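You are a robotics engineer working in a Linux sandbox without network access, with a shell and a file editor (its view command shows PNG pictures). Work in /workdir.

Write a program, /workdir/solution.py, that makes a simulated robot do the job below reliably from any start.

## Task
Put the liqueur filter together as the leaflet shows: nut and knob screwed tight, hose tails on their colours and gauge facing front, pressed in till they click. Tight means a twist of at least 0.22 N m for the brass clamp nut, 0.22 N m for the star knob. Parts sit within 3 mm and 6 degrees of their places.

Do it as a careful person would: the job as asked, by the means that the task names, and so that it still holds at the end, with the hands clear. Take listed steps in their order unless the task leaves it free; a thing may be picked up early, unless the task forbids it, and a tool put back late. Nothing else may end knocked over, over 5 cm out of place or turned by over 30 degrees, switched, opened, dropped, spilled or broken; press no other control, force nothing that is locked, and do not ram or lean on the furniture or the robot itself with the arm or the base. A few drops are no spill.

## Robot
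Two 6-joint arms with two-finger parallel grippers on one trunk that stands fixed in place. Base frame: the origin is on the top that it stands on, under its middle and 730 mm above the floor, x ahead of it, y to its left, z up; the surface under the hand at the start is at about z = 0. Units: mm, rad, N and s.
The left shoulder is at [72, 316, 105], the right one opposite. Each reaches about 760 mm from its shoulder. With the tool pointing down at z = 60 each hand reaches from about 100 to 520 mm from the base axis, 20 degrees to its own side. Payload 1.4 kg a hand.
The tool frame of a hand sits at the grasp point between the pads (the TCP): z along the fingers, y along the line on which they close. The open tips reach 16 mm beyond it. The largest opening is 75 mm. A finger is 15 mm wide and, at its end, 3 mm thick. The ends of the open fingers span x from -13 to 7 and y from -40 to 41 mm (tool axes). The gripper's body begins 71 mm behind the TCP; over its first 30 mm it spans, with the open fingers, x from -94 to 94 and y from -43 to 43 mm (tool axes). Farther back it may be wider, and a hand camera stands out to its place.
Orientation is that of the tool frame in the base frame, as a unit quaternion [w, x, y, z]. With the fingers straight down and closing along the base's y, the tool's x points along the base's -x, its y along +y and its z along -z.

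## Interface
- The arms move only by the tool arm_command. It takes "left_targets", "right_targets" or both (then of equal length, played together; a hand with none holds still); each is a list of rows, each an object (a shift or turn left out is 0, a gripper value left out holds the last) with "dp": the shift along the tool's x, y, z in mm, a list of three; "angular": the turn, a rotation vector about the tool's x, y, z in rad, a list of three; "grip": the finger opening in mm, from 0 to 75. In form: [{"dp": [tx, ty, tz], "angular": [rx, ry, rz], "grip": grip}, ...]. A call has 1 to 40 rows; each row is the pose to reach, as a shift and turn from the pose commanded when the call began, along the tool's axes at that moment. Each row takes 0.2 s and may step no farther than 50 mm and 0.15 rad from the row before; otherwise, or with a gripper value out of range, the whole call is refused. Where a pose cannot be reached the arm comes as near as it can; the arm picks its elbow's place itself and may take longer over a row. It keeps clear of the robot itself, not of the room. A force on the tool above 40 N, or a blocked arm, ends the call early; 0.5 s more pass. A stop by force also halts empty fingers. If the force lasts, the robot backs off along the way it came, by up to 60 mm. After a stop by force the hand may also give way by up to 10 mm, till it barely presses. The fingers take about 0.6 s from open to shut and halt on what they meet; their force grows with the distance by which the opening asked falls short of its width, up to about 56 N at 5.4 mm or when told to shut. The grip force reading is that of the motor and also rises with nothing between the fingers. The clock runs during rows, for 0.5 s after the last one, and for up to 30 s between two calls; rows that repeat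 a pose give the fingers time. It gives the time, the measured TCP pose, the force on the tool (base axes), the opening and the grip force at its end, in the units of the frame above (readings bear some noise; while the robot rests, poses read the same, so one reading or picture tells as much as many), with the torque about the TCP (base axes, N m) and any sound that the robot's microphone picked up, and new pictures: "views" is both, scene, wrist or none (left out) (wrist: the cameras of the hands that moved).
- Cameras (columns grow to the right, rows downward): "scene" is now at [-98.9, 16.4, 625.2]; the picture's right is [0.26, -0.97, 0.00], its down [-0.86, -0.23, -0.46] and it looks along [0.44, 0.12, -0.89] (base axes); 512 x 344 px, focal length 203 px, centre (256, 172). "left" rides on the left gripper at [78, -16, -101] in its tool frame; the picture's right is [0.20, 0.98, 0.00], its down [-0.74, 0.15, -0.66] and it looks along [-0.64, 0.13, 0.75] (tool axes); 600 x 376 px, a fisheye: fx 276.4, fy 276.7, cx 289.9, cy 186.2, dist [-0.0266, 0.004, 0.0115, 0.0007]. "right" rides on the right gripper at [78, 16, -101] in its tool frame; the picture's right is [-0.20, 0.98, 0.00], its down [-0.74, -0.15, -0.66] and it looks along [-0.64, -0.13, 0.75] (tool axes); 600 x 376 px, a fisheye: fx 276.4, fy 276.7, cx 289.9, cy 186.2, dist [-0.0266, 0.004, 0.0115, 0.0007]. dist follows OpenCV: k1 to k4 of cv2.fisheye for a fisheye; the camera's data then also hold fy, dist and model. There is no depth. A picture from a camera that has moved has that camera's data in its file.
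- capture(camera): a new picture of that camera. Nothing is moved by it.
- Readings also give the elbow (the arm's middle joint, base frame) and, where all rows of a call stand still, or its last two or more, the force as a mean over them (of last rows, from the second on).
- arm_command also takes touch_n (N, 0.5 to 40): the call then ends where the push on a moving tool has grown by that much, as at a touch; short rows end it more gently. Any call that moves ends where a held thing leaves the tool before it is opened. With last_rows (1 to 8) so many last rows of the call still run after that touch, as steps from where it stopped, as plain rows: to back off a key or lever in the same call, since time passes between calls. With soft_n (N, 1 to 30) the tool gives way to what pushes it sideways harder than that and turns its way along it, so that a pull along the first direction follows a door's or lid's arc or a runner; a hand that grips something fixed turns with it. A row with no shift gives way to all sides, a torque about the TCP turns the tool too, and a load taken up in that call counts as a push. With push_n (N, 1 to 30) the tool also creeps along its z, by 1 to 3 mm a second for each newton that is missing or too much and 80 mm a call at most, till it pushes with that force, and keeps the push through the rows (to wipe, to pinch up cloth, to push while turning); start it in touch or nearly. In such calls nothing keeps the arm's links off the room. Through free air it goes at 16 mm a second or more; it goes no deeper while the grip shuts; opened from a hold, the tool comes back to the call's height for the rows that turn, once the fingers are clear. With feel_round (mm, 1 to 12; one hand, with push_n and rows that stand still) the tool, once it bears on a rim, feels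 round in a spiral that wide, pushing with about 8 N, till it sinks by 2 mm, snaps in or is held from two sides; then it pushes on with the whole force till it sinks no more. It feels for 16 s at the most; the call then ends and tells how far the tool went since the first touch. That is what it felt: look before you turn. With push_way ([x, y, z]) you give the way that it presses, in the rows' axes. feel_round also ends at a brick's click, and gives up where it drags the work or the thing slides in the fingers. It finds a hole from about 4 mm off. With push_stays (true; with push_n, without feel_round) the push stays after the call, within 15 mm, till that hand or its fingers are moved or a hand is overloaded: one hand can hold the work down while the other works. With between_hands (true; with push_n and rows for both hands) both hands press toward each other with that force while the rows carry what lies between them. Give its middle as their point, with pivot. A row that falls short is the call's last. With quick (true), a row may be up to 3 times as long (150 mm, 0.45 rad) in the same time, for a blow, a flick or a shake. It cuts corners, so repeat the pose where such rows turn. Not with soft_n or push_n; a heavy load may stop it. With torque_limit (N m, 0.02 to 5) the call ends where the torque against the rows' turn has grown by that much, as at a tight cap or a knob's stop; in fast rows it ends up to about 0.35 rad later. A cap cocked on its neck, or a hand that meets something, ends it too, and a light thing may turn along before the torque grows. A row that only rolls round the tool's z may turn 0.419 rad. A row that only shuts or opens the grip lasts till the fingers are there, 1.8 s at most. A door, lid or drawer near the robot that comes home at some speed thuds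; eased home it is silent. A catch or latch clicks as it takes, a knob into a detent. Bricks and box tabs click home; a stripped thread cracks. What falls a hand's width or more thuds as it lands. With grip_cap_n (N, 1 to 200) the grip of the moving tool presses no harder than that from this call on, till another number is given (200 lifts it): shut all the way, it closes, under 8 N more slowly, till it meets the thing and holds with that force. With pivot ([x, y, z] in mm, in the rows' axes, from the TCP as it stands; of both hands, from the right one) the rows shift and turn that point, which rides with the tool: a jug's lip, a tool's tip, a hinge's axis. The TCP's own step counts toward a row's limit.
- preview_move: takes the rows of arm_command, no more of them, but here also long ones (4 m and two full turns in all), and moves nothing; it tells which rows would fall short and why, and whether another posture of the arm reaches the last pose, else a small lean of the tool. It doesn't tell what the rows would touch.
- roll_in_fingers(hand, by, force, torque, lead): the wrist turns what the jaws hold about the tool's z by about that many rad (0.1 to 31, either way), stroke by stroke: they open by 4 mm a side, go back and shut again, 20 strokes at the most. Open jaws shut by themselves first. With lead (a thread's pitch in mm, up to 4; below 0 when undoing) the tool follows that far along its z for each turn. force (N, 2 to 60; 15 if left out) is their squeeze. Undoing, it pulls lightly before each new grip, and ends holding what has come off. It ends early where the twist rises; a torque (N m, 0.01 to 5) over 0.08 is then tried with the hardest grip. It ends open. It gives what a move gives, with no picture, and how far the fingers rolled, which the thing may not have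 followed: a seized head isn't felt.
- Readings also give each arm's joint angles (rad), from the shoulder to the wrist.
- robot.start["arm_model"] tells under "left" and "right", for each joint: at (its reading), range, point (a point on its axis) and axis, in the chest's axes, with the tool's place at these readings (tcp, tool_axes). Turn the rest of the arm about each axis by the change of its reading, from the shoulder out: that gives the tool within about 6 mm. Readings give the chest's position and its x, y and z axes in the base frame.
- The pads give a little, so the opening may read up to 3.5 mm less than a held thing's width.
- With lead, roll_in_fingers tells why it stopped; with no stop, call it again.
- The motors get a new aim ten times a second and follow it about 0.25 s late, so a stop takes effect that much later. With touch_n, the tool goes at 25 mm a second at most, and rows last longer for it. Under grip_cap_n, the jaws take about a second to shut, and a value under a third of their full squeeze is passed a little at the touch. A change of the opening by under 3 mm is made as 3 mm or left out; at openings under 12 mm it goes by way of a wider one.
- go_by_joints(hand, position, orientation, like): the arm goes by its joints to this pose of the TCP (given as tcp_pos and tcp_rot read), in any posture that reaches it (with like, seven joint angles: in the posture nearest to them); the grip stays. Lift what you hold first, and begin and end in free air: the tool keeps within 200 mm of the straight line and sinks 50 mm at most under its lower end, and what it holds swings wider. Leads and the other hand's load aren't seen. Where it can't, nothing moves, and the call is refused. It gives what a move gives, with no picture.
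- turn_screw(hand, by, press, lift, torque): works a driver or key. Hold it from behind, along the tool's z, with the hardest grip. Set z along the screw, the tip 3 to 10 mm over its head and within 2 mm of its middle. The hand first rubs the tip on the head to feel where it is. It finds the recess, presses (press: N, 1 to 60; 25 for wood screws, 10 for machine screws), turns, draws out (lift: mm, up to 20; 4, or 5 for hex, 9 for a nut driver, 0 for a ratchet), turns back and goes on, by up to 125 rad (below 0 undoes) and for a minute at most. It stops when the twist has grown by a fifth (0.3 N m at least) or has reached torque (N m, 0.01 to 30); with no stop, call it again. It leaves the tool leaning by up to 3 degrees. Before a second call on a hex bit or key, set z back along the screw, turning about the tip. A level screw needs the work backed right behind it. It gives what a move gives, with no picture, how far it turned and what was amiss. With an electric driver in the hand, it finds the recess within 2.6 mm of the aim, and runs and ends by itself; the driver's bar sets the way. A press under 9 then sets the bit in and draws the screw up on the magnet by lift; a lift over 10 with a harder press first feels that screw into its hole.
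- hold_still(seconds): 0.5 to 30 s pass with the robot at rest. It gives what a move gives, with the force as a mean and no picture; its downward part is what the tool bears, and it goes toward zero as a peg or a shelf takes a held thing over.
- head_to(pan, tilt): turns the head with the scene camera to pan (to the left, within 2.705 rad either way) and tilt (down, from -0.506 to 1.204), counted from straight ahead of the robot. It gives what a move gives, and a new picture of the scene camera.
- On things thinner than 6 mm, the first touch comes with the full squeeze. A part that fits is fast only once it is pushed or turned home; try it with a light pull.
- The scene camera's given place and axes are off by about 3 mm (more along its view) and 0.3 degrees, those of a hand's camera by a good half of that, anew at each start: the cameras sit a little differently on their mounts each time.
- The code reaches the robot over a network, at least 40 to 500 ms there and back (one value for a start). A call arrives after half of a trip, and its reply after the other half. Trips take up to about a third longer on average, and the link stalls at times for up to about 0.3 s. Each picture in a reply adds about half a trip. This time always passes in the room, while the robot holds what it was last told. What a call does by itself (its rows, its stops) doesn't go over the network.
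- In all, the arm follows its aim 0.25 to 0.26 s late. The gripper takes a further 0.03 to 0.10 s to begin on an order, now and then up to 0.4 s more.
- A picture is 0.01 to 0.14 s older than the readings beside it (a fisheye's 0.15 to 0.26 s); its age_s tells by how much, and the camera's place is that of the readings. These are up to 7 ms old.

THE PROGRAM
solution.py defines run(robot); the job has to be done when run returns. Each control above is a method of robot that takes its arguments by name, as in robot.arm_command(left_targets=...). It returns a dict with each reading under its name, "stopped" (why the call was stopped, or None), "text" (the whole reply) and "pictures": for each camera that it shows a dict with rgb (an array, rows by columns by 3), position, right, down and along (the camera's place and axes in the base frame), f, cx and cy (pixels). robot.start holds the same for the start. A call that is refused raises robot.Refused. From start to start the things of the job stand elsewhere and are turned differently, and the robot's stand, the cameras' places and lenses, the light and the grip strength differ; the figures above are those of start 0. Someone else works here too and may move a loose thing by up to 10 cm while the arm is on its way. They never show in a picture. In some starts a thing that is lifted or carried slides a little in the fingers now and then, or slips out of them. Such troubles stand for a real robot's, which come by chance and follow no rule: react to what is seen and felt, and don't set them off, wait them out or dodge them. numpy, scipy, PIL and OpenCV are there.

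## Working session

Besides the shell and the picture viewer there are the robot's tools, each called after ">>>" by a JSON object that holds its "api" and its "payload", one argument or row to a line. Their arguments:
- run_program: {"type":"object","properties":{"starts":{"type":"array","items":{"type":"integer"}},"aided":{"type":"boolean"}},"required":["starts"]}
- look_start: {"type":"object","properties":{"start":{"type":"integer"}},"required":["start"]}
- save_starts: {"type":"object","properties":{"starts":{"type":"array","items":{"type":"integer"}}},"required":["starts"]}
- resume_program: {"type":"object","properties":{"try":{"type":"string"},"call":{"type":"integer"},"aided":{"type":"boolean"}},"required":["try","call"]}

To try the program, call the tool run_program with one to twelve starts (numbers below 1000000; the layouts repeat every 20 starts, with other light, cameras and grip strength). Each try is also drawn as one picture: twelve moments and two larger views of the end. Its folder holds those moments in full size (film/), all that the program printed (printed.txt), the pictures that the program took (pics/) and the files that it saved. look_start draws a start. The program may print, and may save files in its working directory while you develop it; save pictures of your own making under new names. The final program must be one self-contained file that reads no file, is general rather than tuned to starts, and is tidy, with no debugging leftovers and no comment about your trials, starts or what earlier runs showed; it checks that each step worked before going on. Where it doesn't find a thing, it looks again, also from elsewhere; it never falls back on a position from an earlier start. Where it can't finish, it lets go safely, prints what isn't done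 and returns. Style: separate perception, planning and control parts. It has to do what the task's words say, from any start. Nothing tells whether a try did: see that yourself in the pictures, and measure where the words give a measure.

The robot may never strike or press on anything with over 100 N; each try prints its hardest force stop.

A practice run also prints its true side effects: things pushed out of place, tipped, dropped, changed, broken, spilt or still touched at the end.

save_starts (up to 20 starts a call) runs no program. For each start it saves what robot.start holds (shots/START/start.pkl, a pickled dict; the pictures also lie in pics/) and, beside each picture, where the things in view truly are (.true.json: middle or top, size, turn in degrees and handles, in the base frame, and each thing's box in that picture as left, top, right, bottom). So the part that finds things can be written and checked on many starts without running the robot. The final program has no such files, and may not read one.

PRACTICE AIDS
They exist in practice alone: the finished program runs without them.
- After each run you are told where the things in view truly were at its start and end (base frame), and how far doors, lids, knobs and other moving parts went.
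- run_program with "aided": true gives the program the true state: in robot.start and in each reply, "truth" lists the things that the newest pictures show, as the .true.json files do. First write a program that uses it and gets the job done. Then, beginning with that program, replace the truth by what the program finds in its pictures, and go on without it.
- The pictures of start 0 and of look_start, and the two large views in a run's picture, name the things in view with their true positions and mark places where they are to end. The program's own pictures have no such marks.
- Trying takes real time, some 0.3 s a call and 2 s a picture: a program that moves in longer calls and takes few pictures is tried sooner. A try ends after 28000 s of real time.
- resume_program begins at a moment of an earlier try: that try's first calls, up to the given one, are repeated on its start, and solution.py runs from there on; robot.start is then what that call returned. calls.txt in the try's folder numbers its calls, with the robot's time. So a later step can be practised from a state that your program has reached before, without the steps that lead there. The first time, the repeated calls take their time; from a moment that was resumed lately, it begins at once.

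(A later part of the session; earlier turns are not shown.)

```bash
cd /workdir && cat src/c_vision.py
```

```text
from b_models import *
# ======================================================================================
# Perception
# ======================================================================================


CELL, SPOT_HEIGHT = 4, 20
TABLE_X, TABLE_Y, TABLE_REACH = (-100, 540), (-760, 680), 500


@lru_cache(maxsize=None)
def table_grid(z, cell):
    x, y = np.mgrid[TABLE_X[0]:TABLE_X[1]:cell, TABLE_Y[0]:TABLE_Y[1]:cell]
    return np.stack([x, y, np.full(x.shape, z)], -1).astype(float)


def camera_pose(picture):
    axes = np.c_[picture["right"], picture["down"], picture["along"]]
    return Pose(picture["position"], Rotation.from_matrix(axes).as_matrix())


def spread(across, height, tilt, yaw):
    """How far a pose may be off, in mm and degrees."""
    return np.r_[across, across, height, np.radians([tilt, tilt, yaw])]


@dataclass
class Sighting:
    """A fitted pose, the share of its edges that were met, the share in sight, and its covariance."""

    pose: Pose
    support: float = 0.0
    share: float = 0.0
    covariance: np.ndarray = None
    score: float = 0.0


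class View:
    """A picture, the place of its camera and the known things that may hide others in it.

    A hand camera's view also has the tool's pose, and the arm with its joint angles as they read.
    """

    FISHEYE_RADIUS = 292

    def __init__(self, picture, pose, blockers=(), tool=None, arm=None, angles=None):
        self.picture, self.rgb, self.pose = picture, picture["rgb"], pose
        self.blockers, self.tool, self.arm, self.angles = list(blockers), tool, arm, angles
        self.focal = vec(picture["f"], picture.get("fy", picture["f"]))
        self.centre = vec(picture["cx"], picture["cy"])
        self.lens = picture.get("dist")

    def _stretch(self, angle):
        return np.polyval([*self.lens[::-1], 1], angle ** 2)

    def project(self, points):
        c = (points - self.pose.p) @ self.pose.R
        if self.lens is None:
            return c[..., :2] / np.maximum(c[..., 2:], 1e-3) * self.focal + self.centre
        radius = np.hypot(c[..., 0], c[..., 1]) + 1e-9
        angle = np.minimum(np.arctan2(radius, c[..., 2]), 1.6)
        return c[..., :2] * (angle * self._stretch(angle) / radius)[..., None] * self.focal + self.centre

    def rays(self, pixels):
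        xy = (pixels - self.centre) / self.focal
        depth = np.ones(xy.shape[:-1])
        if self.lens is not None:
            angle = radius = np.linalg.norm(xy, axis=-1) + 1e-9
            for _ in range(5):
                angle = radius / self._stretch(angle)
            depth = radius / np.tan(angle)
        return unit(np.concatenate([xy, depth[..., None]], axis=-1)) @ self.pose.R.T

    def framed(self, pixels):
        inside = (pixels > 3).all(-1) & (pixels < vec(*self.rgb.shape[1::-1]) - 4).all(-1)
        if self.lens is not None:
            inside &= np.linalg.norm(pixels - self.centre, axis=-1) < self.FISHEYE_RADIUS
        return inside

    def free_range(self, rays, grow=1.5):
        """How far rays go before they meet one of the blockers."""
        ranges = np.full(len(rays), 1e5)
        for shape, at in self.blockers:
            middle, radius = at(shape.ball[0]) - self.pose.p, shape.ball[1] + grow
            near = middle @ middle - np.maximum(rays @ middle, 0) ** 2 < radius ** 2
            if near.any():
                ranges[near] = np.minimum(ranges[near], shape.entry(at.inv(self.pose.p), rays[near] @ at.R, grow))
        return ranges

    def shows(self, points):
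        shown = self.framed(self.project(points))
        rays = points[shown] - self.pose.p
        shown[shown] = self.free_range(unit(rays)) > np.linalg.norm(rays, axis=1)
        return shown

    def at_height(self, ray, z):
        return self.pose.p + ray * (z - self.pose.p[2]) / min(ray[2], -1e-3)

    @cached_property
    def colours(self):
        """For each named colour how much every pixel has it, with the grey table as the white point."""
        rgb = cv2.GaussianBlur(self.rgb, (0, 0), 0.6).astype(np.float32)
        points = table_grid(0, 16).reshape(-1, 3)
        points = points[(points[:, 0] > 60) & (points[:, 0] < 450) & (np.abs(points[:, 1]) < 480)]
        columns, rows = self.project(points[self.shows(points)]).round().astype(int).T
        samples = rgb[rows, columns] if len(rows) > 120 else rgb[8:150:6, 80:-80:6].reshape(-1, 3)
        greys = samples[(samples.min(1) > 0.72 * samples.max(1)) & (samples.max(1) > 70)]
        grey = np.median(greys, axis=0) if len(greys) > 20 else np.full(3, 160, np.float32)
        grey = np.clip(grey, 0.9 * grey.mean(), 1.1 * grey.mean())
        hue, strength, value = cv2.split(cv2.cvtColor(rgb / grey, cv2.COLOR_RGB2HSV))

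        def over(x, level, width):
            return np.clip((x - level) / width + 0.5, 0, 1)

        def hued(middle, half, least):
            near = 1 - over(np.abs(wrap(hue - middle)), half, 5)
            return near * over(strength, least, 0.12) * over(value, 0.15, 0.1)

        pale = 1 - over(strength, 0.22, 0.1)
        white = min(1.13, 235 / float(grey.max()))
        return {"red": hued(3, 17, 0.48), "teal": hued(178, 24, 0.28), "blue": hued(222, 16, 0.42),
                "gold": hued(40, 13, 0.58), "yellow": hued(53, 10, 0.5),
                "wood": hued(33, 9, 0.24) * (1 - over(strength, 0.6, 0.1)),
                "white": pale * over(value, white, 0.16), "light": pale * over(value, 0.62, 0.15),
                "dark": (1 - over(strength, 0.38, 0.1)) * (1 - over(value, 0.6, 0.16))}

    def from_above(self, image, z, cell):
        """An image laid out on the table's grid as if all of it were at height z."""
        pixels = self.project(table_grid(z, cell)).astype(np.float32)
        return cv2.remap(image, pixels[..., 0], pixels[..., 1], cv2.INTER_LINEAR)

    @cached_property
    def sees_table(self):
        points = table_grid(SPOT_HEIGHT, CELL)
        shown = np.linalg.norm(points - self.pose.p, axis=-1) < (1100 if self.lens is None else 520)
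        shown[shown] = self.shows(points[shown])
        return shown.astype(np.float32)

    def agreement(self, kind, pose):
        """How well the picture has a part's colours inside its outline, and lacks them around it."""
        pixels = self.project(pose(kind.shape.hull))
        low, high = pixels.min(0) - 5, pixels.max(0) + 5
        pixels = low + np.mgrid[0:1:22j, 0:1:22j].reshape(2, -1).T * (high - low)
        pixels = pixels[self.framed(pixels)].round()
        if len(pixels) < 20:
            return 0.0
        rays, (columns, rows) = self.rays(pixels), pixels.astype(int).T
        solids = kind.shape.solids
        ranges = np.array([s.entry(pose.inv(self.pose.p), rays @ pose.R) for s in solids])
        met, first = np.isfinite(ranges.min(0)), ranges.argmin(0)
        clear = self.free_range(rays) > np.where(met, ranges.min(0), norm(pose.p - self.pose.p))
        scores, weights = [], []
        for i, solid in enumerate(solids):
            own = met & clear & (first == i)
            if solid.colour and own.any():
                scores.append(self.colours[solid.colour][rows[own], columns[own]].mean())
                weights.append(min(own.sum(), 25))
        around = ~met & clear
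        if not scores:
            return 0.0
        spill = self.colours[kind.colours[0]][rows[around], columns[around]].mean() if around.any() else 0
        return float(np.average(scores, weights=weights) - 0.5 * spill)

    @cached_property
    def gradients(self):
        smooth = cv2.GaussianBlur(self.rgb.astype(np.float32), (0, 0), 0.7)
        return cv2.Sobel(smooth, -1, 1, 0, scale=1 / 8), cv2.Sobel(smooth, -1, 0, 1, scale=1 / 8)

    def visible_edges(self, shape, pose):
        """The shape's edge points that are in sight, their tangents, and what share of it they are."""
        eye = pose.inv(self.pose.p)
        points, tangents = shape.edges(eye)
        if shape.solids:
            facing = shape.entry(eye, unit(points - eye), -0.25) > np.linalg.norm(points - eye, axis=1) - 1.2
            points, tangents = points[facing], tangents[facing]
        shown = self.shows(pose(points))
        return points[shown], tangents[shown], shown.sum() / max(len(shown), 1)

    def outline(self, pose, points, tangents):
        pixels = self.project(pose(points))
        along = unit(self.project(pose(points + 0.3 * tangents)) - pixels)
        return pixels, np.c_[-along[:, 1], along[:, 0]]

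    def contrast(self, pixels, normals):
        """The strength of edges across the given normals, for a row of pixels per normal."""
        pixels = pixels.astype(np.float32)
        gx, gy = (cv2.remap(g, pixels[..., 0], pixels[..., 1], cv2.INTER_LINEAR) for g in self.gradients)
        nx, ny = normals.astype(np.float32).T[:, :, None, None]
        across, along = gx * nx + gy * ny, gy * nx - gx * ny
        return np.maximum(np.linalg.norm(across, axis=-1) - 0.7 * np.linalg.norm(along, axis=-1), 0)

    def slide(self, shape, pose, reach, step=2, most=160):
        """Moves a pose across the picture to where its edges fit best. Gives the score and the pose."""
        points, tangents, _ = self.visible_edges(shape, pose)
        if len(points) < 8:
            return 0.0, pose
        some = slice(None, None, len(points) // most + 1)
        pixels, normals = self.outline(pose, points[some], tangents[some])
        shifts = np.mgrid[-reach:reach + 1:step, -reach:reach + 1:step].reshape(2, -1).T
        strength = self.contrast(pixels[:, None] + shifts, normals)
        scores = (strength / (strength + 6)).mean(0)
        middle = pixels.mean(0)
        start, end = self.rays(middle), self.rays(middle + shifts[scores.argmax()])
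        distance = norm(pose(points).mean(0) - self.pose.p)
        if reach > 12:
            return scores.max(), pose.turned(swing(start, end), self.pose.p)
        return scores.max(), pose.shifted((end - start) * distance)

    def match(self, pose, points, tangents, span):
        """For each edge point the likeliest edge in the picture within a span, with a weight."""
        pixels, normals = self.outline(pose, points, tangents)
        offsets = np.arange(-span - 0.5, span + 0.6, 0.5)
        strength = self.contrast(pixels[:, None] + offsets[:, None] * normals[:, None], normals)
        strength = cv2.GaussianBlur(strength, (3, 1), 0)
        inner = strength[:, 1:-1]
        peaks = (inner >= strength[:, :-2]) & (inner > strength[:, 2:])
        scores = peaks * inner / (inner + 10) * np.exp(-0.5 * (offsets[1:-1] / (0.6 * span)) ** 2)
        best, rows = scores.argmax(1) + 1, np.arange(len(points))
        a, b, c = (strength[rows, best + i] for i in (-1, 0, 1))
        offset = offsets[best] + 0.25 * np.clip((a - c) / np.minimum(a - 2 * b + c, -1e-6), -1, 1)
        return pixels + offset[:, None] * normals, normals, (scores.max(1) > 0) * b * b / (b * b + 12)

    def fit(self, shape, pose, sigma, spans=(5, 4, 3, 2, 2), prior=None):
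        """Fits a pose to the picture's edges, searching fewer pixels around them in each round."""
        prior, nudges = prior or pose, vec(0.1, 0.1, 0.1, 1e-3, 1e-3, 1e-3)
        for span in spans:
            points, tangents, share = self.visible_edges(shape, pose)
            if len(points) < 8:
                return Sighting(pose)
            targets, normals, weights = self.match(pose, points, tangents, span)

            def misses(trial):
                return ((self.project(trial(points)) - targets) * normals).sum(1)

            errors = misses(pose)
            slopes = np.stack([misses(pose.stepped(n)) - errors for n in np.diag(nudges)], 1) / nudges
            step, off = np.zeros(6), pose.minus(prior)
            for _ in range(5):
                trust = 2 * weights / (1 + ((errors + slopes @ step) / (0.25 * span)) ** 2)
                covariance = np.linalg.inv(slopes.T @ (slopes * trust[:, None]) + np.diag(sigma ** -2))
                step = -covariance @ (slopes.T @ (trust * errors) + off / sigma ** 2)
            pose = pose.stepped(step)
        return Sighting(pose, float((weights * (np.abs(misses(pose)) < 1)).mean()), share, covariance)

    def seek(self, shape, pose, sigma, reach=30, rolls=(0,)):
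        """Fits a pose that may be far off because the camera's place is uncertain."""
        sight = unit(pose.p - self.pose.p)
        trials = [self.slide(shape, pose.turned(spin(sight, roll), self.pose.p), reach) for roll in rolls]
        return self.fit(shape, max(trials, key=lambda trial: trial[0])[1], sigma, (7, 6, 5, 4, 3, 2, 2))


def offsets_around(radius, cell):
    half = int(radius / cell) + 1
    x, y = np.mgrid[-half:half + 1, -half:half + 1] * float(cell)
    return np.hypot(x, y), np.arctan2(y, x)


def peaks(scores, points, apart, least, near, reach, most):
    """The grid points of the highest local maxima, optionally only those near a place."""
    tops = (scores >= cv2.dilate(scores, np.ones((apart, apart), np.uint8))) & (scores > least)
    if near is not None:
        tops &= np.linalg.norm((points - near)[..., :2], axis=-1) < reach
    return points[tops][np.argsort(-scores[tops])[:most]]


def colour_spots(view, colour, radii, near=None, reach=0, most=6):
    """Sight rays to the spots that have a colour between two radii and lack it around them."""
    seen = view.sees_table
    image = view.from_above(view.colours[colour], SPOT_HEIGHT, CELL) * seen
    distance, _ = offsets_around(radii[1] + 20, CELL)

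    def mean(inner, outer):
        kernel = ((distance >= inner) & (distance <= outer)).astype(np.float32)
        kernel /= kernel.sum()
        return cv2.filter2D(image, -1, kernel) / np.maximum(cv2.filter2D(seen, -1, kernel), 0.6)

    scores = cv2.GaussianBlur(mean(*radii) - 0.8 * mean(radii[1] + 8, radii[1] + 20), (0, 0), 0.7)
    points = peaks(scores, table_grid(SPOT_HEIGHT, CELL), 7, 0.22, near, reach, most)
    return unit(points - view.pose.p)


def neck_spots(view, near=None, reach=0, most=6):
    """Sight rays to where the circles of the clear bowl's neck and shoulder may be."""
    scores = 0
    for z, radii, weight in ((110, (5.8, 13.3), 1.0), (90, (37,), 0.7)):
        image = view.from_above(view.rgb.astype(np.float32), z, 2)
        gx, gy = cv2.Sobel(image, -1, 0, 1, scale=1 / 8), cv2.Sobel(image, -1, 1, 0, scale=1 / 8)
        energy = (gx * gx + gy * gy).sum(-1) + 30
        doubled = ((gx * gx - gy * gy).sum(-1) / energy, 2 * (gx * gy).sum(-1) / energy)
        for radius in radii:
            distance, angle = offsets_around(radius + 3, 2)
            ring = np.exp(-0.5 * ((distance - radius) / 1.2) ** 2)
            for field, wave in zip(doubled, (np.cos, np.sin)):
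                scores = scores + weight * cv2.filter2D(field, -1, ring * wave(2 * angle) / ring.sum())
    points = table_grid(110, 2)
    scores *= view.framed(view.project(points)) & (np.linalg.norm(points - view.pose.p, axis=-1) < 420)
    points = peaks(scores, points, 11, 0.6, near, reach, 3 * most)
    return unit(points[view.shows(points)][:most] - view.pose.p)


def judge(view, kind, sighting):
    """Scores a sighting; zero if the edges or the colours do not bear it out."""
    colour = view.agreement(kind, sighting.pose) if kind.colours else 0.8
    good = sighting.support >= kind.support and colour >= 0.55 and sighting.share >= 0.4
    sighting.score = good * (sighting.support + colour) / 2 * (0.8 + 0.2 * sighting.share)
    return sighting


def refit(view, kind, pose, sigma, reach=6):
    """Fits a part that should be close to a given pose."""
    _, start = view.slide(kind.shape, pose, reach, 1 if reach < 8 else 2)
    return judge(view, kind, view.fit(kind.shape, start, sigma, (4, 3, 3, 2, 2), pose))


def like(part, pose):
    """The pose, for a round part without the turn about its axis that nobody can see."""
    return Pose(pose.p, swing(part.pose.axis, pose.axis) @ part.pose.R) if part.kind.round else pose


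def squared(kind, pose):
    """The pose, for a round part that is not upright turned about its axis so that its y is level."""
    if not kind.round or not 5 < pose.tilt < 175:
        return pose
    across = unit(cross(UP, pose.axis))
    return Pose(pose.p, np.c_[cross(across, pose.axis), across, pose.axis])


def track(view, part, pose, reach=10):
    """Fits a part that stands or lies near a pose. It counts as upright unless a tilt fits clearly better."""
    kind = part.kind
    seen = refit(view, kind, pose, spread(5, 3, 7, 10), reach)
    if seen.pose.tilt < 14:
        erect = seen.pose.turned(swing(seen.pose.axis, UP), seen.pose(kind.shape.ball[0]))
        standing = refit(view, kind, erect, spread(5, 3, 0.2, 10), 3)
        seen = standing if seen.pose.tilt < 7 or standing.support > seen.support - 0.07 else seen
    seen.pose = like(part, seen.pose)
    return seen


def track_load(view, load):
    """Fits the part in the hand. It counts as unmoved unless a slide fits clearly better."""
    expected = view.tool @ load.pose
    seen = refit(view, load.kind, expected, spread(2.5, 2.5, 0.5, 0.8), 5)
    if seen.support < 0.85:
        slid = refit(view, load.kind, expected, spread(8, 8, 12, 12), 16)
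        seen = slid if slid.support > seen.support + 0.1 else seen
    return seen


def find_parts(view, kind, things, near=None, reach=130):
    """The parts of a kind that a picture shows apart from the known things, the surest first."""
    most = kind.count + 6
    if near is not None and kind.colours:
        near = view.at_height(unit(near - view.pose.p), SPOT_HEIGHT)
    rays = [ray for colour in kind.colours for ray in colour_spots(view, colour, kind.radii, near, reach, most)]
    found = []
    for ray in rays if kind.colours else neck_spots(view, near, reach):
        spot = view.at_height(ray, SPOT_HEIGHT if kind.colours else 110)
        if spot[0] > TABLE_REACH or any(shape.distance(at.inv(spot[None]))[0] < 4 for shape, at in things):
            continue
        guesses = []
        for rest in kind.rests:
            middle = rest(UP * kind.middle)
            guesses.append(rest.shifted(view.at_height(ray, middle[2]) - middle))
        if kind.colours:
            matches = np.array([view.agreement(kind, guess) for guess in guesses])
            guesses = [guesses[i] for i in np.argsort(-matches)[:18] if matches[i] > 0.3]
        scale = view.focal[0] / norm(view.at_height(ray, SPOT_HEIGHT) - view.pose.p)
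        slid = sorted((view.slide(kind.shape, guess, int(2 + 3 * scale), 1 + int(scale)) for guess in guesses),
                      key=lambda trial: -trial[0])
        sigma = spread(8, 4, 6 if len(kind.rests) < 5 else 12, 12)
        spans = (5, 4, 3, 3, 2, 2) if scale > 1 else (3, 2, 2, 2)
        fits = [judge(view, kind, view.fit(kind.shape, pose, sigma, spans)) for _, pose in slid[:4]]
        found += sorted(fits, key=lambda fit: -fit.score)[:1]
    found = [fit for fit in found if fit.score > 0 and not overlaps(kind, fit.pose, things)]
    return sorted(found, key=lambda fit: -fit.score)


def overlaps(kind, pose, things):
    """Whether a part at a pose would take up the room of a known thing."""
    points = pose(kind.shape.skin)
    middle, radius = pose(kind.shape.ball[0]), kind.shape.ball[1]
    for shape, at in things:
        if norm(at(shape.ball[0]) - middle) < shape.ball[1] + radius:
            if (shape.distance(at.inv(points)) < 1).mean() > 0.2 or norm(flat(at(shape.ball[0]) - middle)) < 18:
                return True
    return False


def inventory(views, kind, things, count):
    """Up to so many parts of a kind that several views bear out and that are none of the known things."""
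    proposals = sorted((fit for view in views for fit in find_parts(view, kind, things)), key=lambda fit: -fit.score)
    tried, rated = [], []
    for pose in (fit.pose for fit in proposals):
        middle = pose(kind.shape.ball[0])
        if any(norm(middle - p) < 12 and between(pose.axis, axis) < 25 for p, axis in tried):
            continue
        tried.append((middle, pose.axis))
        votes = []
        for view in views:
            scale = view.focal[0] / norm(middle - view.pose.p)
            share = view.shows(pose(kind.shape.hull[::5])).mean()
            if scale > 0.5 and share > 0.6:
                votes.append((track(view, Part(kind, pose), pose, 7), (scale * share) ** 2))
        total = sum(weight for _, weight in votes)
        rating = sum(fit.score * weight for fit, weight in votes) / (total + 0.25)
        note("rate", kind.name, middle, round(pose.tilt), rating, len(votes))
        if rating > 0.3:
            rated.append((rating, max(votes, key=lambda vote: vote[0].score * vote[1] ** 0.3)[0].pose))
    parts = []
    for _, pose in sorted(rated, key=lambda option: -option[0]):
        if len(parts) < count and not overlaps(kind, pose, [(kind.shape, part.pose) for part in parts]):
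            parts.append(Part(kind, squared(kind, pose)))
    return parts


def find_boards(views, parts):
    """The shapes and poses of the two wooden boards, on which most of the parts lie."""
    seen = sum(view.sees_table for view in views)
    wood = sum(view.from_above(view.colours["wood"], BOARD_TOP, CELL) * view.sees_table for view in views)
    wood, points = wood / np.maximum(seen, 1), table_grid(0, CELL)
    distance, angle = offsets_around(215, CELL)
    options = []
    for shape in (DISC_BOARD, BOWL_BOARD):
        half_x, half_y, _ = shape.hull.max(0)
        scores, yaws = [], np.arange(-20, 21, 2)
        for yaw in np.radians(yaws):
            out = np.maximum(distance * np.abs(np.cos(angle - yaw)) - half_x, distance * np.abs(np.sin(angle - yaw)) - half_y)
            inside, outside = (out < 0) & (out > -20), (out > 0) & (out < 20)
            scores.append(cv2.filter2D(wood, -1, inside / inside.sum() - outside / outside.sum()))
        fields = np.dstack([points, yaws[np.argmax(scores, 0)], np.max(scores, 0)])
        options.append([(found[4] + 0.04 * sum(norm(flat(part.middle - found[:3])) < 150 for part in parts),
                         shape, Pose(found[:3], spin(UP, found[3])))
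                        for found in peaks(fields[..., 4], fields, 25, 0.15, None, 0, 6)])
    pairs = [pair for pair in product(*options) if norm(pair[0][2].p - pair[1][2].p) > 240]
    note("boards", [[(round(float(o[0]), 2), *o[2].p[:2].astype(int).tolist()) for o in own[:3]] for own in options])
    return [board[1:] for board in max(pairs, key=lambda pair: pair[0][0] + pair[1][0], default=())]


def find_base(view):
    """The level base that best fits a picture, looked for at pairs of a bluish and a yellowish ring."""
    light = np.log(view.rgb.astype(np.float32) + 20)
    blueness = view.from_above(light[..., 2] - light[..., :2].mean(-1), DECK, 3)
    distance, _ = offsets_around(24, 3)
    ring, around = (distance > 6) & (distance < 14), (distance > 18) & (distance < 24)
    rings = cv2.filter2D(blueness, -1, ring / ring.sum() - around / around.sum())
    points = table_grid(DECK, 3)
    rings *= view.framed(view.project(points))
    span = PORTS["yellow tail"] - PORTS["blue tail"]
    trials = []
    for blue in peaks(rings, points, 7, 0.03, None, 0, 80):
        for yellow in peaks(-rings, points, 7, 0.03, blue, norm(span) + 12, 30):
            if norm(yellow - blue) > norm(span) - 12:
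                R = spin(UP, heading(yellow - blue))
                trials.append(view.slide(BASE, Pose((blue + yellow) / 2 - R @ (PORTS["blue tail"] + span / 2), R), 1, 1))
    trials.sort(key=lambda trial: -trial[0])
    fits = [view.fit(BASE, Pose(flat(pose.p), pose.R), spread(10, 0.2, 0.1, 8), (4, 3, 2, 2)) for _, pose in trials[:5]]
    best = max(fits, key=lambda fit: fit.support, default=None)
    return best if best and best.support > 0.55 else None


def camera_mount(hand, given, views):
    """The camera's true place on the gripper, from the outline of the open fingers."""
    fingers = Shape().add(hand_shape(hand, 75).points, hand_shape(hand, 75).tangents)
    steps = []
    for view in views:
        bare = View(view.picture, given)
        _, start = bare.slide(fingers, Pose(), 8, 1)
        steps.append(bare.fit(fingers, start, spread(5, 5, 0.15, 0.15), prior=Pose()).pose.minus(Pose()))
    return Pose().stepped(np.median(steps, axis=0)).inv @ given


def landmarks(views):
    """For each disc, pad or seal that several views show, its sight rays in those views' tool frames."""
    groups = []
    for view, kind in product(views, (DISC, PAD, SEAL)):
        for fit in find_parts(view, kind, []):
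            middle = fit.pose(kind.shape.ball[0])
            group = next((rays for other, place, rays in groups if other is kind and norm(place - middle) < 30), None)
            if group is None:
                groups.append((kind, middle, []))
                group = groups[-1][2]
            if fit.share > 0.8 and fit.score > 0.7:
                group.append((view, unit(middle - view.pose.p) @ view.tool.R))
    return [rays for _, _, rays in groups if len(rays) > 1]


def ray_misses(eyes, rays):
    """The angles by which rays pass the point that is nearest to them all."""
    across = np.eye(3) - rays[:, :, None] * rays[:, None]
    sights = np.linalg.solve(across.sum(0), np.einsum("ijk,ik->j", across, eyes)) - eyes
    return np.cross(rays, unit(sights))


def arm_errors(arms, sightings, base, marks=()):
    """Each arm's joint offsets and shift with which all sightings of the base and of landmarks agree.

    The wrist joints may be off by several degrees, but in front of the shoulder the tool's
    position reads nearly right, which ties the shift to the offsets.
    """
    weights = []
    for view, seen in sightings:
        lever = np.eye(6)
        lever[:3, 3:] = np.cross(np.eye(3), seen.pose.p - view.tool.p).T
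        covariance = 6 * seen.covariance + lever @ np.diag(spread(0.9, 1.1, 0.22, 0.22) ** 2) @ lever.T
        weights.append(np.linalg.inv(np.linalg.cholesky(covariance)))
    homes = [Pose(arm.model.foot + vec(336, 0, 122), DOWN) for arm in arms]
    postures = [arm.model.solve(home) for arm, home in zip(arms, homes)]
    views = {view for view, _ in sightings} | {view for mark in marks for view, _ in mark}
    sigma = np.r_[4, 4, 0.35, np.tile([0.005, 0.006, 0.007, 0.05, 0.05, 0.05, 2, 2, 2], len(arms))]

    def unpack(x):
        errors = {}
        for arm, home, q, own in zip(arms, homes, postures, x[3:].reshape(-1, 9)):
            errors[arm] = own[:6], own[6:] + home.p - arm.model.pose(q + own[:6] * [0, 0, 0, 1, 1, 1]).p
        return errors, Pose(base.p + vec(x[0], x[1], 0), spin(UP, x[2]) @ base.R)

    def misfit(x):
        errors, standing = unpack(x)
        tools = {view: view.arm.model.pose(view.angles + errors[view.arm][0]).shifted(errors[view.arm][1]) for view in views}
        misses = [weight @ (tools[view] @ view.tool.inv @ seen.pose).minus(standing)
                  for (view, seen), weight in zip(sightings, weights)]
        for mark in marks:
            eyes, rays = zip(*((tools[view](view.arm.mount.p), tools[view].R @ ray) for view, ray in mark))
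            misses += list(ray_misses(np.array(eyes), np.array(rays)) / 0.005)
        return np.concatenate([x / sigma] + [miss / (1 + miss @ miss / 16) ** 0.35 for miss in misses])

    return unpack(least_squares(misfit, np.zeros(len(sigma)), x_scale=sigma).x)
```

```bash
cd /workdir && cat src/d_planning.py
```

```text
from c_vision import *
# ======================================================================================
# Planning
# ======================================================================================


class Trouble(Exception):
    """A step did not work out as planned."""


class NoWay(Trouble):
    """An arm cannot get to a place."""


class Lost(Trouble):
    """A part is no longer where it was last known to be."""

    def __init__(self, kind, place):
        super().__init__(f"the {kind.name} is gone from where it was")
        self.kind, self.place = kind, place


class World:
    """What is known of the table: the base, the parts that are not in a hand, the boards and their fixtures."""

    def __init__(self):
        self.base, self.parts, self.boards, self.fixtures = None, [], [], list(PLATES)
        self.wall = -430.0

    def things(self, without=None):
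        things = [(part.kind.shape, part.pose) for part in self.parts if part is not without]
        return things + ([(BASE, self.base)] if self.base else [])

    def loose(self, kind):
        return [part for part in self.parts if part.kind is kind and not part.mounted]

    def mounted(self, kind):
        return [part for part in self.parts if part.kind is kind and part.mounted]

    def add_boards(self, boards):
        self.boards, self.fixtures = boards, list(PLATES)
        for shape, pose in boards:
            self.wall = min(self.wall, pose.p[1] - 255)
            if shape is BOWL_BOARD:
                self.fixtures += [(fixture, pose @ place) for fixture, place in BOARD_FIXTURES]

    def move_base(self, pose):
        """Takes note that the base, and all that is mounted on it, stands at a pose."""
        pose = Pose(flat(pose.p), spin(UP, pose.yaw))
        for part in self.parts:
            if part.mounted:
                part.pose = pose @ self.base.inv @ part.pose
        self.base = pose

    def grounded(self, part):
        """A part's pose, lifted if it was seen lower than what it lies on."""
        points = part.pose(part.kind.shape.hull)
        return part.pose.shifted(UP * max((self.floor(points) - points[:, 2]).max(), 0))

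    def floor(self, points):
        """The height of the table or the board under each point."""
        heights = np.zeros(len(points))
        for shape, pose in self.boards:
            heights[shape.distance(pose.inv(points * [1, 1, 0] + UP * 4)) < 3] = BOARD_TOP
        return heights


def hand_turn(azimuth, pitch):
    """The tool's axes with level jaws and the fingers leaning toward the azimuth by the pitch."""
    return spin(UP, azimuth) @ spin(EY, -pitch) @ DOWN


def radial_pose(arm, azimuth, reach, height, pitch):
    return Pose(arm.chain.foot + spin(UP, azimuth) @ vec(reach, 0, height), hand_turn(azimuth, pitch))


def straight(arm, start, goal, spare=-0.02):
    """Joint waypoints for a straight move, or None if a part of it is out of reach."""
    step = goal.minus(start)
    count = int(max(norm(step[:3]) / 12, norm(step[3:]) / 0.06)) + 1
    path = [arm.chain.solve(start.stepped(step * (i + 1) / count)) for i in range(count)]
    return None if any(q is None or arm.room(q) < spare for q in path) else path


def raised(arm, q, height):
    """The posture lifted to a height; the fingers lean outward where the wrist can bend no further."""
    pose = arm.chain.pose(q)
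    if pose.p[2] >= height:
        return q
    for inward in range(0, 200, 20):
        place = pose.p + UP * (height - pose.p[2]) - unit(flat(pose.p) - arm.chain.foot) * inward
        lifted = arm.chain.solve(Pose(place, pose.R))
        if lifted is not None:
            return np.clip(lifted, arm.chain.low + arm.offset + 0.03, arm.chain.high + arm.offset - 0.03)
    return q


def beads(a, b, radius, count):
    """A row of spheres (x, y, z, radius) that stands for a link."""
    return np.c_[np.linspace(a, b, count), np.full(count, radius)]


def link_spheres(tool, joints):
    """Spheres for an arm's stand and upper arm, and for the rest of it."""
    lower = [beads(joints[0] * [1, 1, 0.3], joints[1], 52, 3), beads(joints[1], joints[2], 36, 7)]
    upper = [beads(joints[2], joints[3], 36, 7), beads(tool((-55, 0, -240)), tool((-44, 0, -80)), 58, 4),
             beads(tool((75, 0, -110)), tool((0, 0, -25)), 40, 3)]
    return np.vstack(lower), np.vstack(upper)


HEAD_POST = np.vstack([beads(vec(0, 0, 0), vec(0, 0, 20), 50, 2), beads(vec(0, 0, 40), vec(-90, 0, 640), 32, 16)])


class Space:
    """Tells how much room one arm has, with its load, among the things and the rest of the robot."""

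    FREE, TRAVEL_HEIGHT, BACK = 18.0, 55.0, 470.0

    def __init__(self, world, arm, without=None, other_parked=False):
        self.world, self.arm = world, arm
        other = arm.other.chain.frames(arm.other.parking if other_parked else arm.other.q)
        things = world.things(without) + world.fixtures
        self.points = np.vstack([pose(shape.skin) for shape, pose in things])
        self.tree = cKDTree(self.points)
        self.spheres = np.vstack([HEAD_POST, *link_spheres(*other[:2])])
        self.back = max([self.BACK] + [part.pose.p[0] + 45 for part in world.parts])

    def self_gap(self, q, width, load=None):
        """The least clearance from the rest of the robot and from the room's walls."""
        tool, joints, _ = self.arm.chain.frames(q)
        body = hand_body(self.arm.hand, round(width))
        lower, upper = link_spheres(tool, joints)
        spheres, links, hull = np.vstack([self.spheres, lower[:-2]]), np.vstack([lower[3:], upper[:7]]), tool(body.hull)
        apart = np.linalg.norm(links[:, None, :3] - self.spheres[:, :3], axis=-1) - self.spheres[:, 3] - links[:, 3:]
        gaps = [body.distance(tool.inv(spheres[:, :3])) - spheres[:, 3], apart,
                links[:, 1] - links[:, 3] - self.world.wall, hull[:, 1] - self.world.wall,
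                self.back + 0.5 * hull[:, 2] - hull[:, 0], tool(body.bulk)[:, 2] - 24]
        if load:
            gaps.append(load.kind.shape.distance((tool @ load.pose).inv(spheres[:, :3])) - spheres[:, 3])
        return min(gap.min() for gap in gaps)

    def gap(self, q, width, load=None):
        """The least clearance in a posture, up to 30 mm."""
        tool = self.arm.chain.pose(q)
        near = self.points[self.tree.query_ball_point(tool((-10, 0, -70)), 165, return_sorted=False)]
        gap = min(self.self_gap(q, width, load), hand_body(self.arm.hand, round(width)).gap(tool.inv(near)))
        if load:
            held, shape = tool @ load.pose, load.kind.shape
            near = self.points[self.tree.query_ball_point(held(shape.ball[0]), shape.ball[1] + 30)]
            gap = min(gap, shape.gap(held.inv(near)))
        return gap

    def over_floor(self, tool, width):
        """How far the fingers are above the table or the board."""
        hull = tool(hand_body(self.arm.hand, round(width)).hull)
        return (hull[:, 2] - self.world.floor(hull)).min()

    def lowest(self, q, width, load):
        tool = self.arm.chain.pose(q)
        points = tool(hand_body(self.arm.hand, round(width)).hull)
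        points = np.vstack([points, (tool @ load.pose)(load.kind.shape.hull)]) if load else points
        return tool.p, points[:, 2].min()

    def stations(self, q, width, load):
        """Postures through which the arm may get away from one, or get to it."""
        arm, pose = self.arm, self.arm.chain.pose(q)
        stations = [raised(arm, q, height) for height in (90, 140, 190, 240, 300) if height > pose.p[2] + 15]
        if self.gap(q, width, load) < self.FREE + 5:
            side = unit(flat(pose.R[:, 0]))
            ways = (-pose.axis * 50, UP * 30, UP * 60, side * 45 + UP * 8, -side * 45 + UP * 8)
            exits = [e for e in (arm.joints(pose.shifted(way)) for way in ways) if e is not None]
            stations += exits + [raised(arm, e, 230) for e in exits]
        azimuth = heading(pose.p - arm.chain.foot)
        tucks = [arm.joints(radial_pose(arm, azimuth, *rest)) for rest in ((250, 215, 22), (270, 310, 48))]
        return stations + [tuck for tuck in tucks if tuck is not None]

    def way_out(self, width, distance):
        """Joint waypoints by which the open hand best leaves what it has let go."""
        arm, pose, options = self.arm, self.arm.pose, []
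        for i, way in enumerate((-pose.axis, unit(UP - pose.axis), UP, unit(flat(-pose.axis) + UP * 0.4))):
            path = straight(arm, pose, pose.shifted(way * distance))
            if path:
                options.append((min(4, *(self.gap(q, width) for q in path)) - 0.2 * i, path))
        path = np.linspace(arm.q, raised(arm, arm.q, pose.p[2] + distance), 6)[1:]
        options.append((min(4, *(self.gap(q, width) for q in path)) - 1, path))
        return max(options, key=lambda option: option[0])[1]

    def route(self, start, goal, width, load=None):
        """The postures between which the arm gets safely to the goal by turning its joints evenly."""
        nodes = np.array([start, goal] + self.stations(start, width, load) + self.stations(goal, width, load))
        ends = [(self.gap(q, width, load), *self.lowest(q, width, load)) for q in (start, goal)]

        @lru_cache(maxsize=None)
        def passable(a, b):
            count = int(lengths[a, b] / 14) + 2
            for i in np.argsort(np.arange(count + 1) * 0.618 % 1)[::-1]:
                q = nodes[a] + (nodes[b] - nodes[a]) * i / count
                place, low = self.lowest(q, width, load)
                need = min([self.FREE] + [gap - 1.5 + 0.25 * max(norm(place - p) - 40, 0) for gap, p, _ in ends])
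                level = min([self.TRAVEL_HEIGHT] + [z - 2 + norm(flat(place - p)) * 0.7 for _, p, z in ends])
                if low < level or self.gap(q, width, load) < need:
                    return False
            return True

        lengths = np.linalg.norm((nodes[:, None] - nodes) * [350, 300, 300, 220, 170, 110], axis=-1)
        costs = lengths + 25
        while True:
            total, before = dijkstra(costs, indices=1, return_predecessors=True)
            if not np.isfinite(total[0]):
                raise NoWay("there is no free way for the arm")
            order = [0]
            while order[-1] != 1:
                order.append(before[order[-1]])
            blocked = next((leg for leg in zip(order, order[1:]) if not passable(*leg)), None)
            if blocked is None:
                return nodes[order]
            costs[blocked] = costs[blocked[::-1]] = np.inf


def parking(world, arm):
    """A posture that keeps the arm high and out of the other one's way."""
    side, space = 1 if arm.hand == "left" else -1, Space(world, arm)
    postures = [arm.joints(radial_pose(arm, side * azimuth, 230, 205, 19)) for azimuth in (45, 25, 0)]
    return next((q for q in postures if space.self_gap(q, 75) > 25), postures[-1])


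def shortfall(value, enough):
    return max(0.0, 1 - value / enough) ** 2


def posture_cost(arm, q):
    """Favours postures away from the joints' ends and with little roll."""
    return 2 * shortfall(arm.room(q), 0.15) + 0.12 * (q[5] ** 2 + 2 * (q[4] - np.pi / 2) ** 2)


PAD_POINT = vec(1.5, 0, 11)


@dataclass(eq=False)
class Grasp:
    """The tool's pose in a part's frame. Grasps of one family differ only by a turn about its axis."""

    tool: Pose
    width: float
    opening: float
    family: tuple
    cost: float = 0.0


@lru_cache(maxsize=None)
def grasps(kind):
    """All the ways to take a part between the pads."""

    def make(point, azimuth, pitch, width, opening, family, cost=0.0):
        R = hand_turn(azimuth, pitch)
        return Grasp(Pose(point - R @ PAD_POINT, R), width, opening, (pitch, *family), cost + min(abs(pitch) / 60, 1) ** 2)

    around, pitches = range(0, 360, 15), (-40, -30, -20, -10, 0, 10, 20, 28, 35, 42, 48)
    steep = (-105, -90, -75, -62, -55, -48, *pitches, 55, 62, 75, 90, 105)
    if kind is GAUGE:
        rim = [make(UP * 34, az, p, 44.7, 64, (az,)) for az in (90, 270) for p in steep]
        return rim + [make(UP * 34, az, p, 18, 40, (az,), 1) for az in (0, 180) for p in steep]
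    if kind is SEAL:
        return [make(spin(UP, az + side) @ vec(37.6, 0, z), az, p, 7.7, 26, (side, z), cost)
                for z, cost in ((7.5, 0), (6, 1)) for az in around for side in (90, -90) for p in pitches]
    heights, width, opening = {DISC: ((8.5,), 57.6, 75), PAD: ((3, 6), 58, 75), NUT: ((9,), 36.9, 58),
                               KNOB: ((14, 19), 39.5, 60), BOWL: ((95,), 27, 52)}.get(kind, ((9.5,), 24, 44))
    return [make(UP * z, az, p, width, opening, (z,), 0.5 * i) for i, z in enumerate(heights) for az in around
            for p in (steep if kind in (BLUE, YELLOW, KNOB) else pitches)]


def centred(held, grasp):
    """A part's pose in the tool frame once the closing pads have centred and squared it."""
    meant = grasp.tool.inv
    return Pose(held.p * [1, 0, 1] + meant.p * EY, meant.R)


@dataclass(eq=False)
class Goal:
    """Where a part is to go.

    The seats are the poses that will do, on the base or else on the table. The part comes straight
    down from the entry height, may be let go up to the drop height, and is turned by the twist or
    pressed with the force. A fitting may first be stood in its port for a better grasp.
    """

    seats: list
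    entry: float
    drop: float = 0.0
    twist: float = 0.0
    force: float = 0.0
    on_base: bool = True
    stand: "Goal" = None


@dataclass
class Placing:
    seat: Pose
    release: float
    cost: float


@dataclass
class Transfer:
    arm: object
    part: Part
    grasp: Grasp
    goal: Goal
    cost: float


def cheapest(options):
    return min((option for option in options if option), key=lambda option: option.cost, default=None)


def level(tool):
    """Whether the jaws close along a line that is about level."""
    return abs(tool.R[2, 1]) < 0.3


def opened(width):
    """The opening at which a held part is let go."""
    return min(width + 12, 75)


def placing(space, held, width, goal):
    """The best way to bring a part, held at a pose in the tool frame, to its goal; or None."""
    arm, opening, options = space.arm, opened(width), []
    for seat in goal.seats:
        at = space.world.base @ seat if goal.on_base else seat
        tool = at @ held.inv
        tools = [tool.shifted(UP * goal.entry), tool.shifted(UP * goal.drop)]
        tools += [tools[1].turned(spin(UP, -goal.twist), at.p)] * bool(goal.twist)
        postures = [arm.joints(pose, 0.04) for pose in tools] if tool.axis[2] < -0.4 and level(tool) else [None]
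        if all(q is not None for q in postures):
            yielding = norm(arm.give(postures[1], UP * goal.force)) / 0.19
            options.append((max(posture_cost(arm, q) for q in postures) + yielding ** 2, seat, tool, postures[0]))
    best = None
    for cost, seat, tool, above in sorted(options, key=lambda option: option[0]):
        if best and cost > best.cost:
            break
        release, least = None, space.gap(above, opening)
        for z in np.linspace(goal.drop, 0, int(goal.drop / 3) + 1):
            q = arm.joints(tool.shifted(UP * z))
            gap = -1 if q is None or space.over_floor(tool.shifted(UP * z), opening) < 0.5 else space.gap(q, opening)
            if gap < 2.5:
                break
            release, least = z, least if goal.drop else min(least, gap)
        if release is not None and least > 2.5:
            best = cheapest([best, Placing(seat, release, cost + release / 25 + 3 * shortfall(least, 10))])
            if goal.drop:
                break
    return best


APPROACH = 62.0


class Planner:
    """Chooses the arm, the grasp and, if need be, a stop on the way for the next move of a part."""

    GOOD = 5.0

    def __init__(self, world, arms, shunned):
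        self.world, self.arms, self.shunned = world, arms, shunned
        self.spaces, self.placings = {}, {}

    def space(self, arm, without=None):
        if (arm, without) not in self.spaces:
            self.spaces[arm, without] = Space(self.world, arm, without, True)
        return self.spaces[arm, without]

    def picks(self, arm, pose, choice):
        """The grasps with which an arm reaches a part at a pose, with their costs and postures."""
        for grasp in choice:
            tool = pose @ grasp.tool
            if tool.axis[2] > -0.55 or not level(tool):
                continue
            postures = [arm.joints(tool.shifted(shift), 0.04) for shift in (0 * UP, -tool.axis * APPROACH, UP * 25)]
            if all(q is not None for q in postures) and self.space(arm).over_floor(tool, grasp.opening) > 0.6:
                cost = grasp.cost + max(posture_cost(arm, q) for q in postures) + 40 * tool.R[2, 1] ** 2
                cost += 2 * sum(other is arm and norm(tool.p - at.p) < 40 and norm(tool.minus(at)[3:]) < 0.4
                                for other, at in self.shunned)
                yield cost + 0.02 * max(between(tool.axis, -UP) - 35, 0), grasp, postures

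    def transfer(self, arm, part, goal, pose=None):
        """The cheapest way for an arm to take a part, where it is or at another pose, to a goal."""
        def key(grasp):
            return arm, goal, grasp.family if goal.on_base else grasp

        choice = [grasp for grasp in grasps(part.kind) if self.placings.get(key(grasp), True)]
        space, best = self.space(arm, part if pose else None), None
        for cost, grasp, (low, high, _) in sorted(self.picks(arm, pose or self.world.grounded(part), choice), key=lambda pick: pick[0]):
            if best and cost >= best.cost:
                break
            if key(grasp) not in self.placings:
                self.placings[key(grasp)] = placing(self.space(arm, part), grasp.tool.inv, grasp.width, goal)
            way = self.placings[key(grasp)]
            if way and not (best and cost + way.cost >= best.cost):
                gap = min(space.gap(q, grasp.opening) for q in (low, (low + high) / 2, high))
                if gap > 2:
                    best = cheapest([best, Transfer(arm, part, grasp, goal, cost + way.cost + 5 * shortfall(gap, 10))])
        return best

    def onward(self, part, goal, pose=None):
        """The cheapest move of a part to its goal or, for a fitting, just into its port."""
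        best = cheapest(self.transfer(arm, part, goal, pose) for arm in self.arms)
        away = norm((pose or part.pose).p - self.world.base(goal.seats[0].p)) > 15
        if goal.stand and away and not (best and best.cost < self.GOOD):
            stood = cheapest(self.transfer(arm, part, goal.stand, pose) for arm in self.arms)
            if stood:
                stood.cost += 1.5
            best = cheapest([best, stood])
        return best

    def relay(self, part, goal):
        """A move of a part to a place on the table from where it can go on."""
        stops = [(self.onward(part, goal, pose), pose) for pose in table_seats(self.world, self.arms, part)]
        stops = sorted(((move.cost, pose) for move, pose in stops if move), key=lambda stop: stop[0])
        for slack in (0.7, 2, np.inf):
            near = [stop for stop in stops if stop[0] <= stops[0][0] + slack]
            stop = Goal([pose for _, pose in near], 30, on_base=False)
            move = cheapest(self.transfer(arm, part, stop) for arm in self.arms) if near else None
            if move:
                move.cost += near[-1][0] + 1
                return move

    def next_move(self, parts, goal):
        best = cheapest(self.onward(part, goal) for part in parts)
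        if not best or best.cost > 2 * self.GOOD:
            best = cheapest([best, self.relay(best.part if best else parts[0], goal)])
        if not best:
            raise Trouble(f"no hand can bring the {parts[0].kind.name} to its place")
        return best


def table_seats(world, arms, part, spots=5):
    """Poses in which a part can be laid on free places of the bare table."""
    things = world.things(part) + world.fixtures + world.boards
    tree = cKDTree(np.vstack([pose(shape.skin) for shape, pose in things] + [circle(70), circle(30)])[:, :2])
    places = np.mgrid[110:440:10, -360:500:10].reshape(2, -1).T.astype(float)
    room = tree.query(places)[0] - np.linalg.norm(part.kind.shape.hull - part.kind.shape.ball[0], axis=1).mean()
    reaches = np.sort([np.linalg.norm(places - arm.chain.foot[:2], axis=1) for arm in arms], axis=0)
    costs = ((reaches[0] - 310) / 100) ** 2 + (np.maximum(reaches[1] - 420, 0) / 200) ** 2 - np.minimum(room, 70) / 25
    chosen = []
    for i in np.argsort(costs):
        if room[i] > 22 and len(chosen) < spots and all(norm(places[i] - other) > 70 for other in chosen):
            chosen.append(places[i])
    seats = []
    for place, yaw, lie in product(chosen, range(0, 360, 20), part.kind.lies):
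        R = spin(UP, yaw) @ lie
        middle = R @ part.kind.shape.ball[0]
        seats.append(Pose((*place - middle[:2], -(part.kind.shape.hull @ R[2]).min()), R))
    return seats


STACK = (DISC, PAD, DISC, PAD, DISC, PAD, DISC)
STACK_HEIGHTS = BOSS_TOP + np.r_[0, np.cumsum([10 if kind is DISC else 4 for kind in STACK])]
NUT_SEAT, BOWL_SEAT, KNOB_SEAT, THREAD_TRAVEL = STACK_HEIGHTS[-1], DECK + 5, DECK + 110, 8.0
YAWS = range(0, 360, 15)


def rod_goal(height, drop, twist=0.0):
    """The goal of a part that goes down over the rod."""
    return Goal(upright(height, YAWS), ROD_TOP + 9 - height, drop, twist)


def port_goal(kind):
    """The goal of a fitting. Only the gauge has a front."""
    seats = [Pose(PORTS[kind.name], spin(UP, yaw)) for yaw in YAWS]
    return Goal(seats if kind.round else seats[:1], 24, force=25, stand=Goal(seats, 24, 6))


@dataclass
class Strokes:
    """How a hand turns something about the upright through a point: the sweep of its azimuth in degrees."""

    arm: object
    point: np.ndarray
    depth: float
    pitch: float
    sweep: float = 0.0
    cost: float = 0.0

    def tool(self, angle, lift=0.0, lean=0.0):
        R = hand_turn(heading(self.point - self.arm.chain.foot) + angle, self.pitch + lean)
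        return Pose(self.point + UP * lift - R[:, 2] * self.depth, R)

    @property
    def angle(self):
        return wrap(heading(self.arm.pose.R[:, 1]) - 90 - heading(self.point - self.arm.chain.foot))

    def arc(self, end, sink=0.0):
        """Joint waypoints from where the tool is to an angle."""
        stops = np.linspace((self.angle, 0), (end, -sink), int(abs(end - self.angle) / 5) + 2)[1:]
        path = [self.arm.joints(self.tool(angle, lift), -0.04) for angle, lift in stops]
        if any(q is None for q in path):
            raise Trouble("a turn of the hand is out of reach")
        return path


def plan_strokes(world, arms, point, depth):
    """The strokes with the widest sweep and the least lean."""
    options = []
    for arm in arms:
        space = Space(world, arm, other_parked=True)
        for pitch in (0, 6, 12, 18, 24, 30):
            strokes = Strokes(arm, point, depth, pitch)
            for sweep in range(10, 91, 10):
                postures = [arm.joints(strokes.tool(angle), 0.03) for angle in (0, sweep, -sweep)]
                if any(q is None or space.self_gap(q, 58) < 8 for q in postures):
                    break
                strokes.sweep = sweep
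                strokes.cost = 90 / sweep + pitch / 8 + posture_cost(arm, postures[0])
            options.append(strokes if strokes.sweep >= 20 else None)
    if not cheapest(options):
        raise Trouble("no hand can turn anything on the rod")
    return cheapest(options)


def footprint_gap(world, base):
    """How far the base's foot would be from everything else on the table."""
    others = [(part.kind.shape, part.pose) for part in world.parts if not part.mounted] + world.boards + world.fixtures
    points = np.vstack([pose(shape.points) for shape, pose in others] + [circle(50)])
    return np.linalg.norm(np.maximum(np.abs(base.inv(points)[:, :2]) - (115, 65), 0), axis=1).min()


def spot_cost(arms, base):
    """What speaks against assembling the filter with the base at a pose."""
    def outside(value, low, high):
        return max(low - value, value - high, 0) / 20

    near, far = sorted(norm(base.p - arm.chain.foot) for arm in arms)
    ports = [min(outside(norm(flat(base(port)) - arm.chain.foot), 210, 350) for arm in arms) for port in PORTS.values()]
    return outside(near, 245, 295) ** 2 + 0.03 * outside(far, 0, 420) ** 2 + sum(cost ** 2 for cost in ports) / 2


def base_spot(world, arms):
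    """The next stop on a free way to the best spot for the base, and how much better that spot is."""
    start = world.base
    least = min(18.0, footprint_gap(world, start) - 1)

    @lru_cache(maxsize=None)
    def clear(x, y):
        return footprint_gap(world, start.shifted((x, y, 0))) >= least

    def passable(a, b):
        return all(clear(*np.round(point / 5) * 5) for point in np.linspace(a, b, int(norm(b - a) / 10) + 2))

    shifts = np.mgrid[-280:60:10, -200:201:10].reshape(2, -1).T.astype(float)
    costs = [spot_cost(arms, start.shifted((*shift, 0))) + norm(shift) / 200 for shift in shifts]
    for shift in shifts[np.argsort(costs)]:
        if clear(*shift):
            for corner in (shift, shift * [1, 0], shift * [0.7, 0], shift * [0, 1]):
                if passable(0 * shift, corner) and passable(corner, shift):
                    stop = corner if norm(corner) > 20 else shift
                    return start.p + (*stop, 0), spot_cost(arms, start) - spot_cost(arms, start.shifted((*shift, 0)))
    return start.p, 0.0


def sleeve_hold(spot, R):
    """The tool's pose that has the base's sleeve deep between the pads."""
    return Pose(spot + UP * 84 - R @ vec(-4, 0, -6), R)


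def haul_grip(world, arms, spot):
    """The arm and the tool's axes for sliding the base to a spot, with the pull along the pads."""
    options, way = [], unit(spot - world.base.p)
    for arm in arms:
        space = Space(world, arm, other_parked=True)
        for azimuth in range(-120, 121, 10):
            R = hand_turn(azimuth, 46)
            tools = [sleeve_hold(p, R) for p in (world.base.p, (world.base.p + spot) / 2, spot + way * 35)]
            postures = [arm.joints(tool, 0.2) for tool in (tools[0].shifted(-R[:, 2] * 80), *tools)]
            if all(q is not None for q in postures) and min(space.gap(q, 50) for q in postures[:2]) > 3:
                cost = max(posture_cost(arm, q) for q in postures) + (R[:, 1] @ way) ** 2
                options.append((cost + 4 * shortfall(min(space.self_gap(q, 16) for q in postures), 25), arm, R))
    if not options:
        raise Trouble("the base is out of reach")
    return min(options, key=lambda option: option[0])[1:]
```

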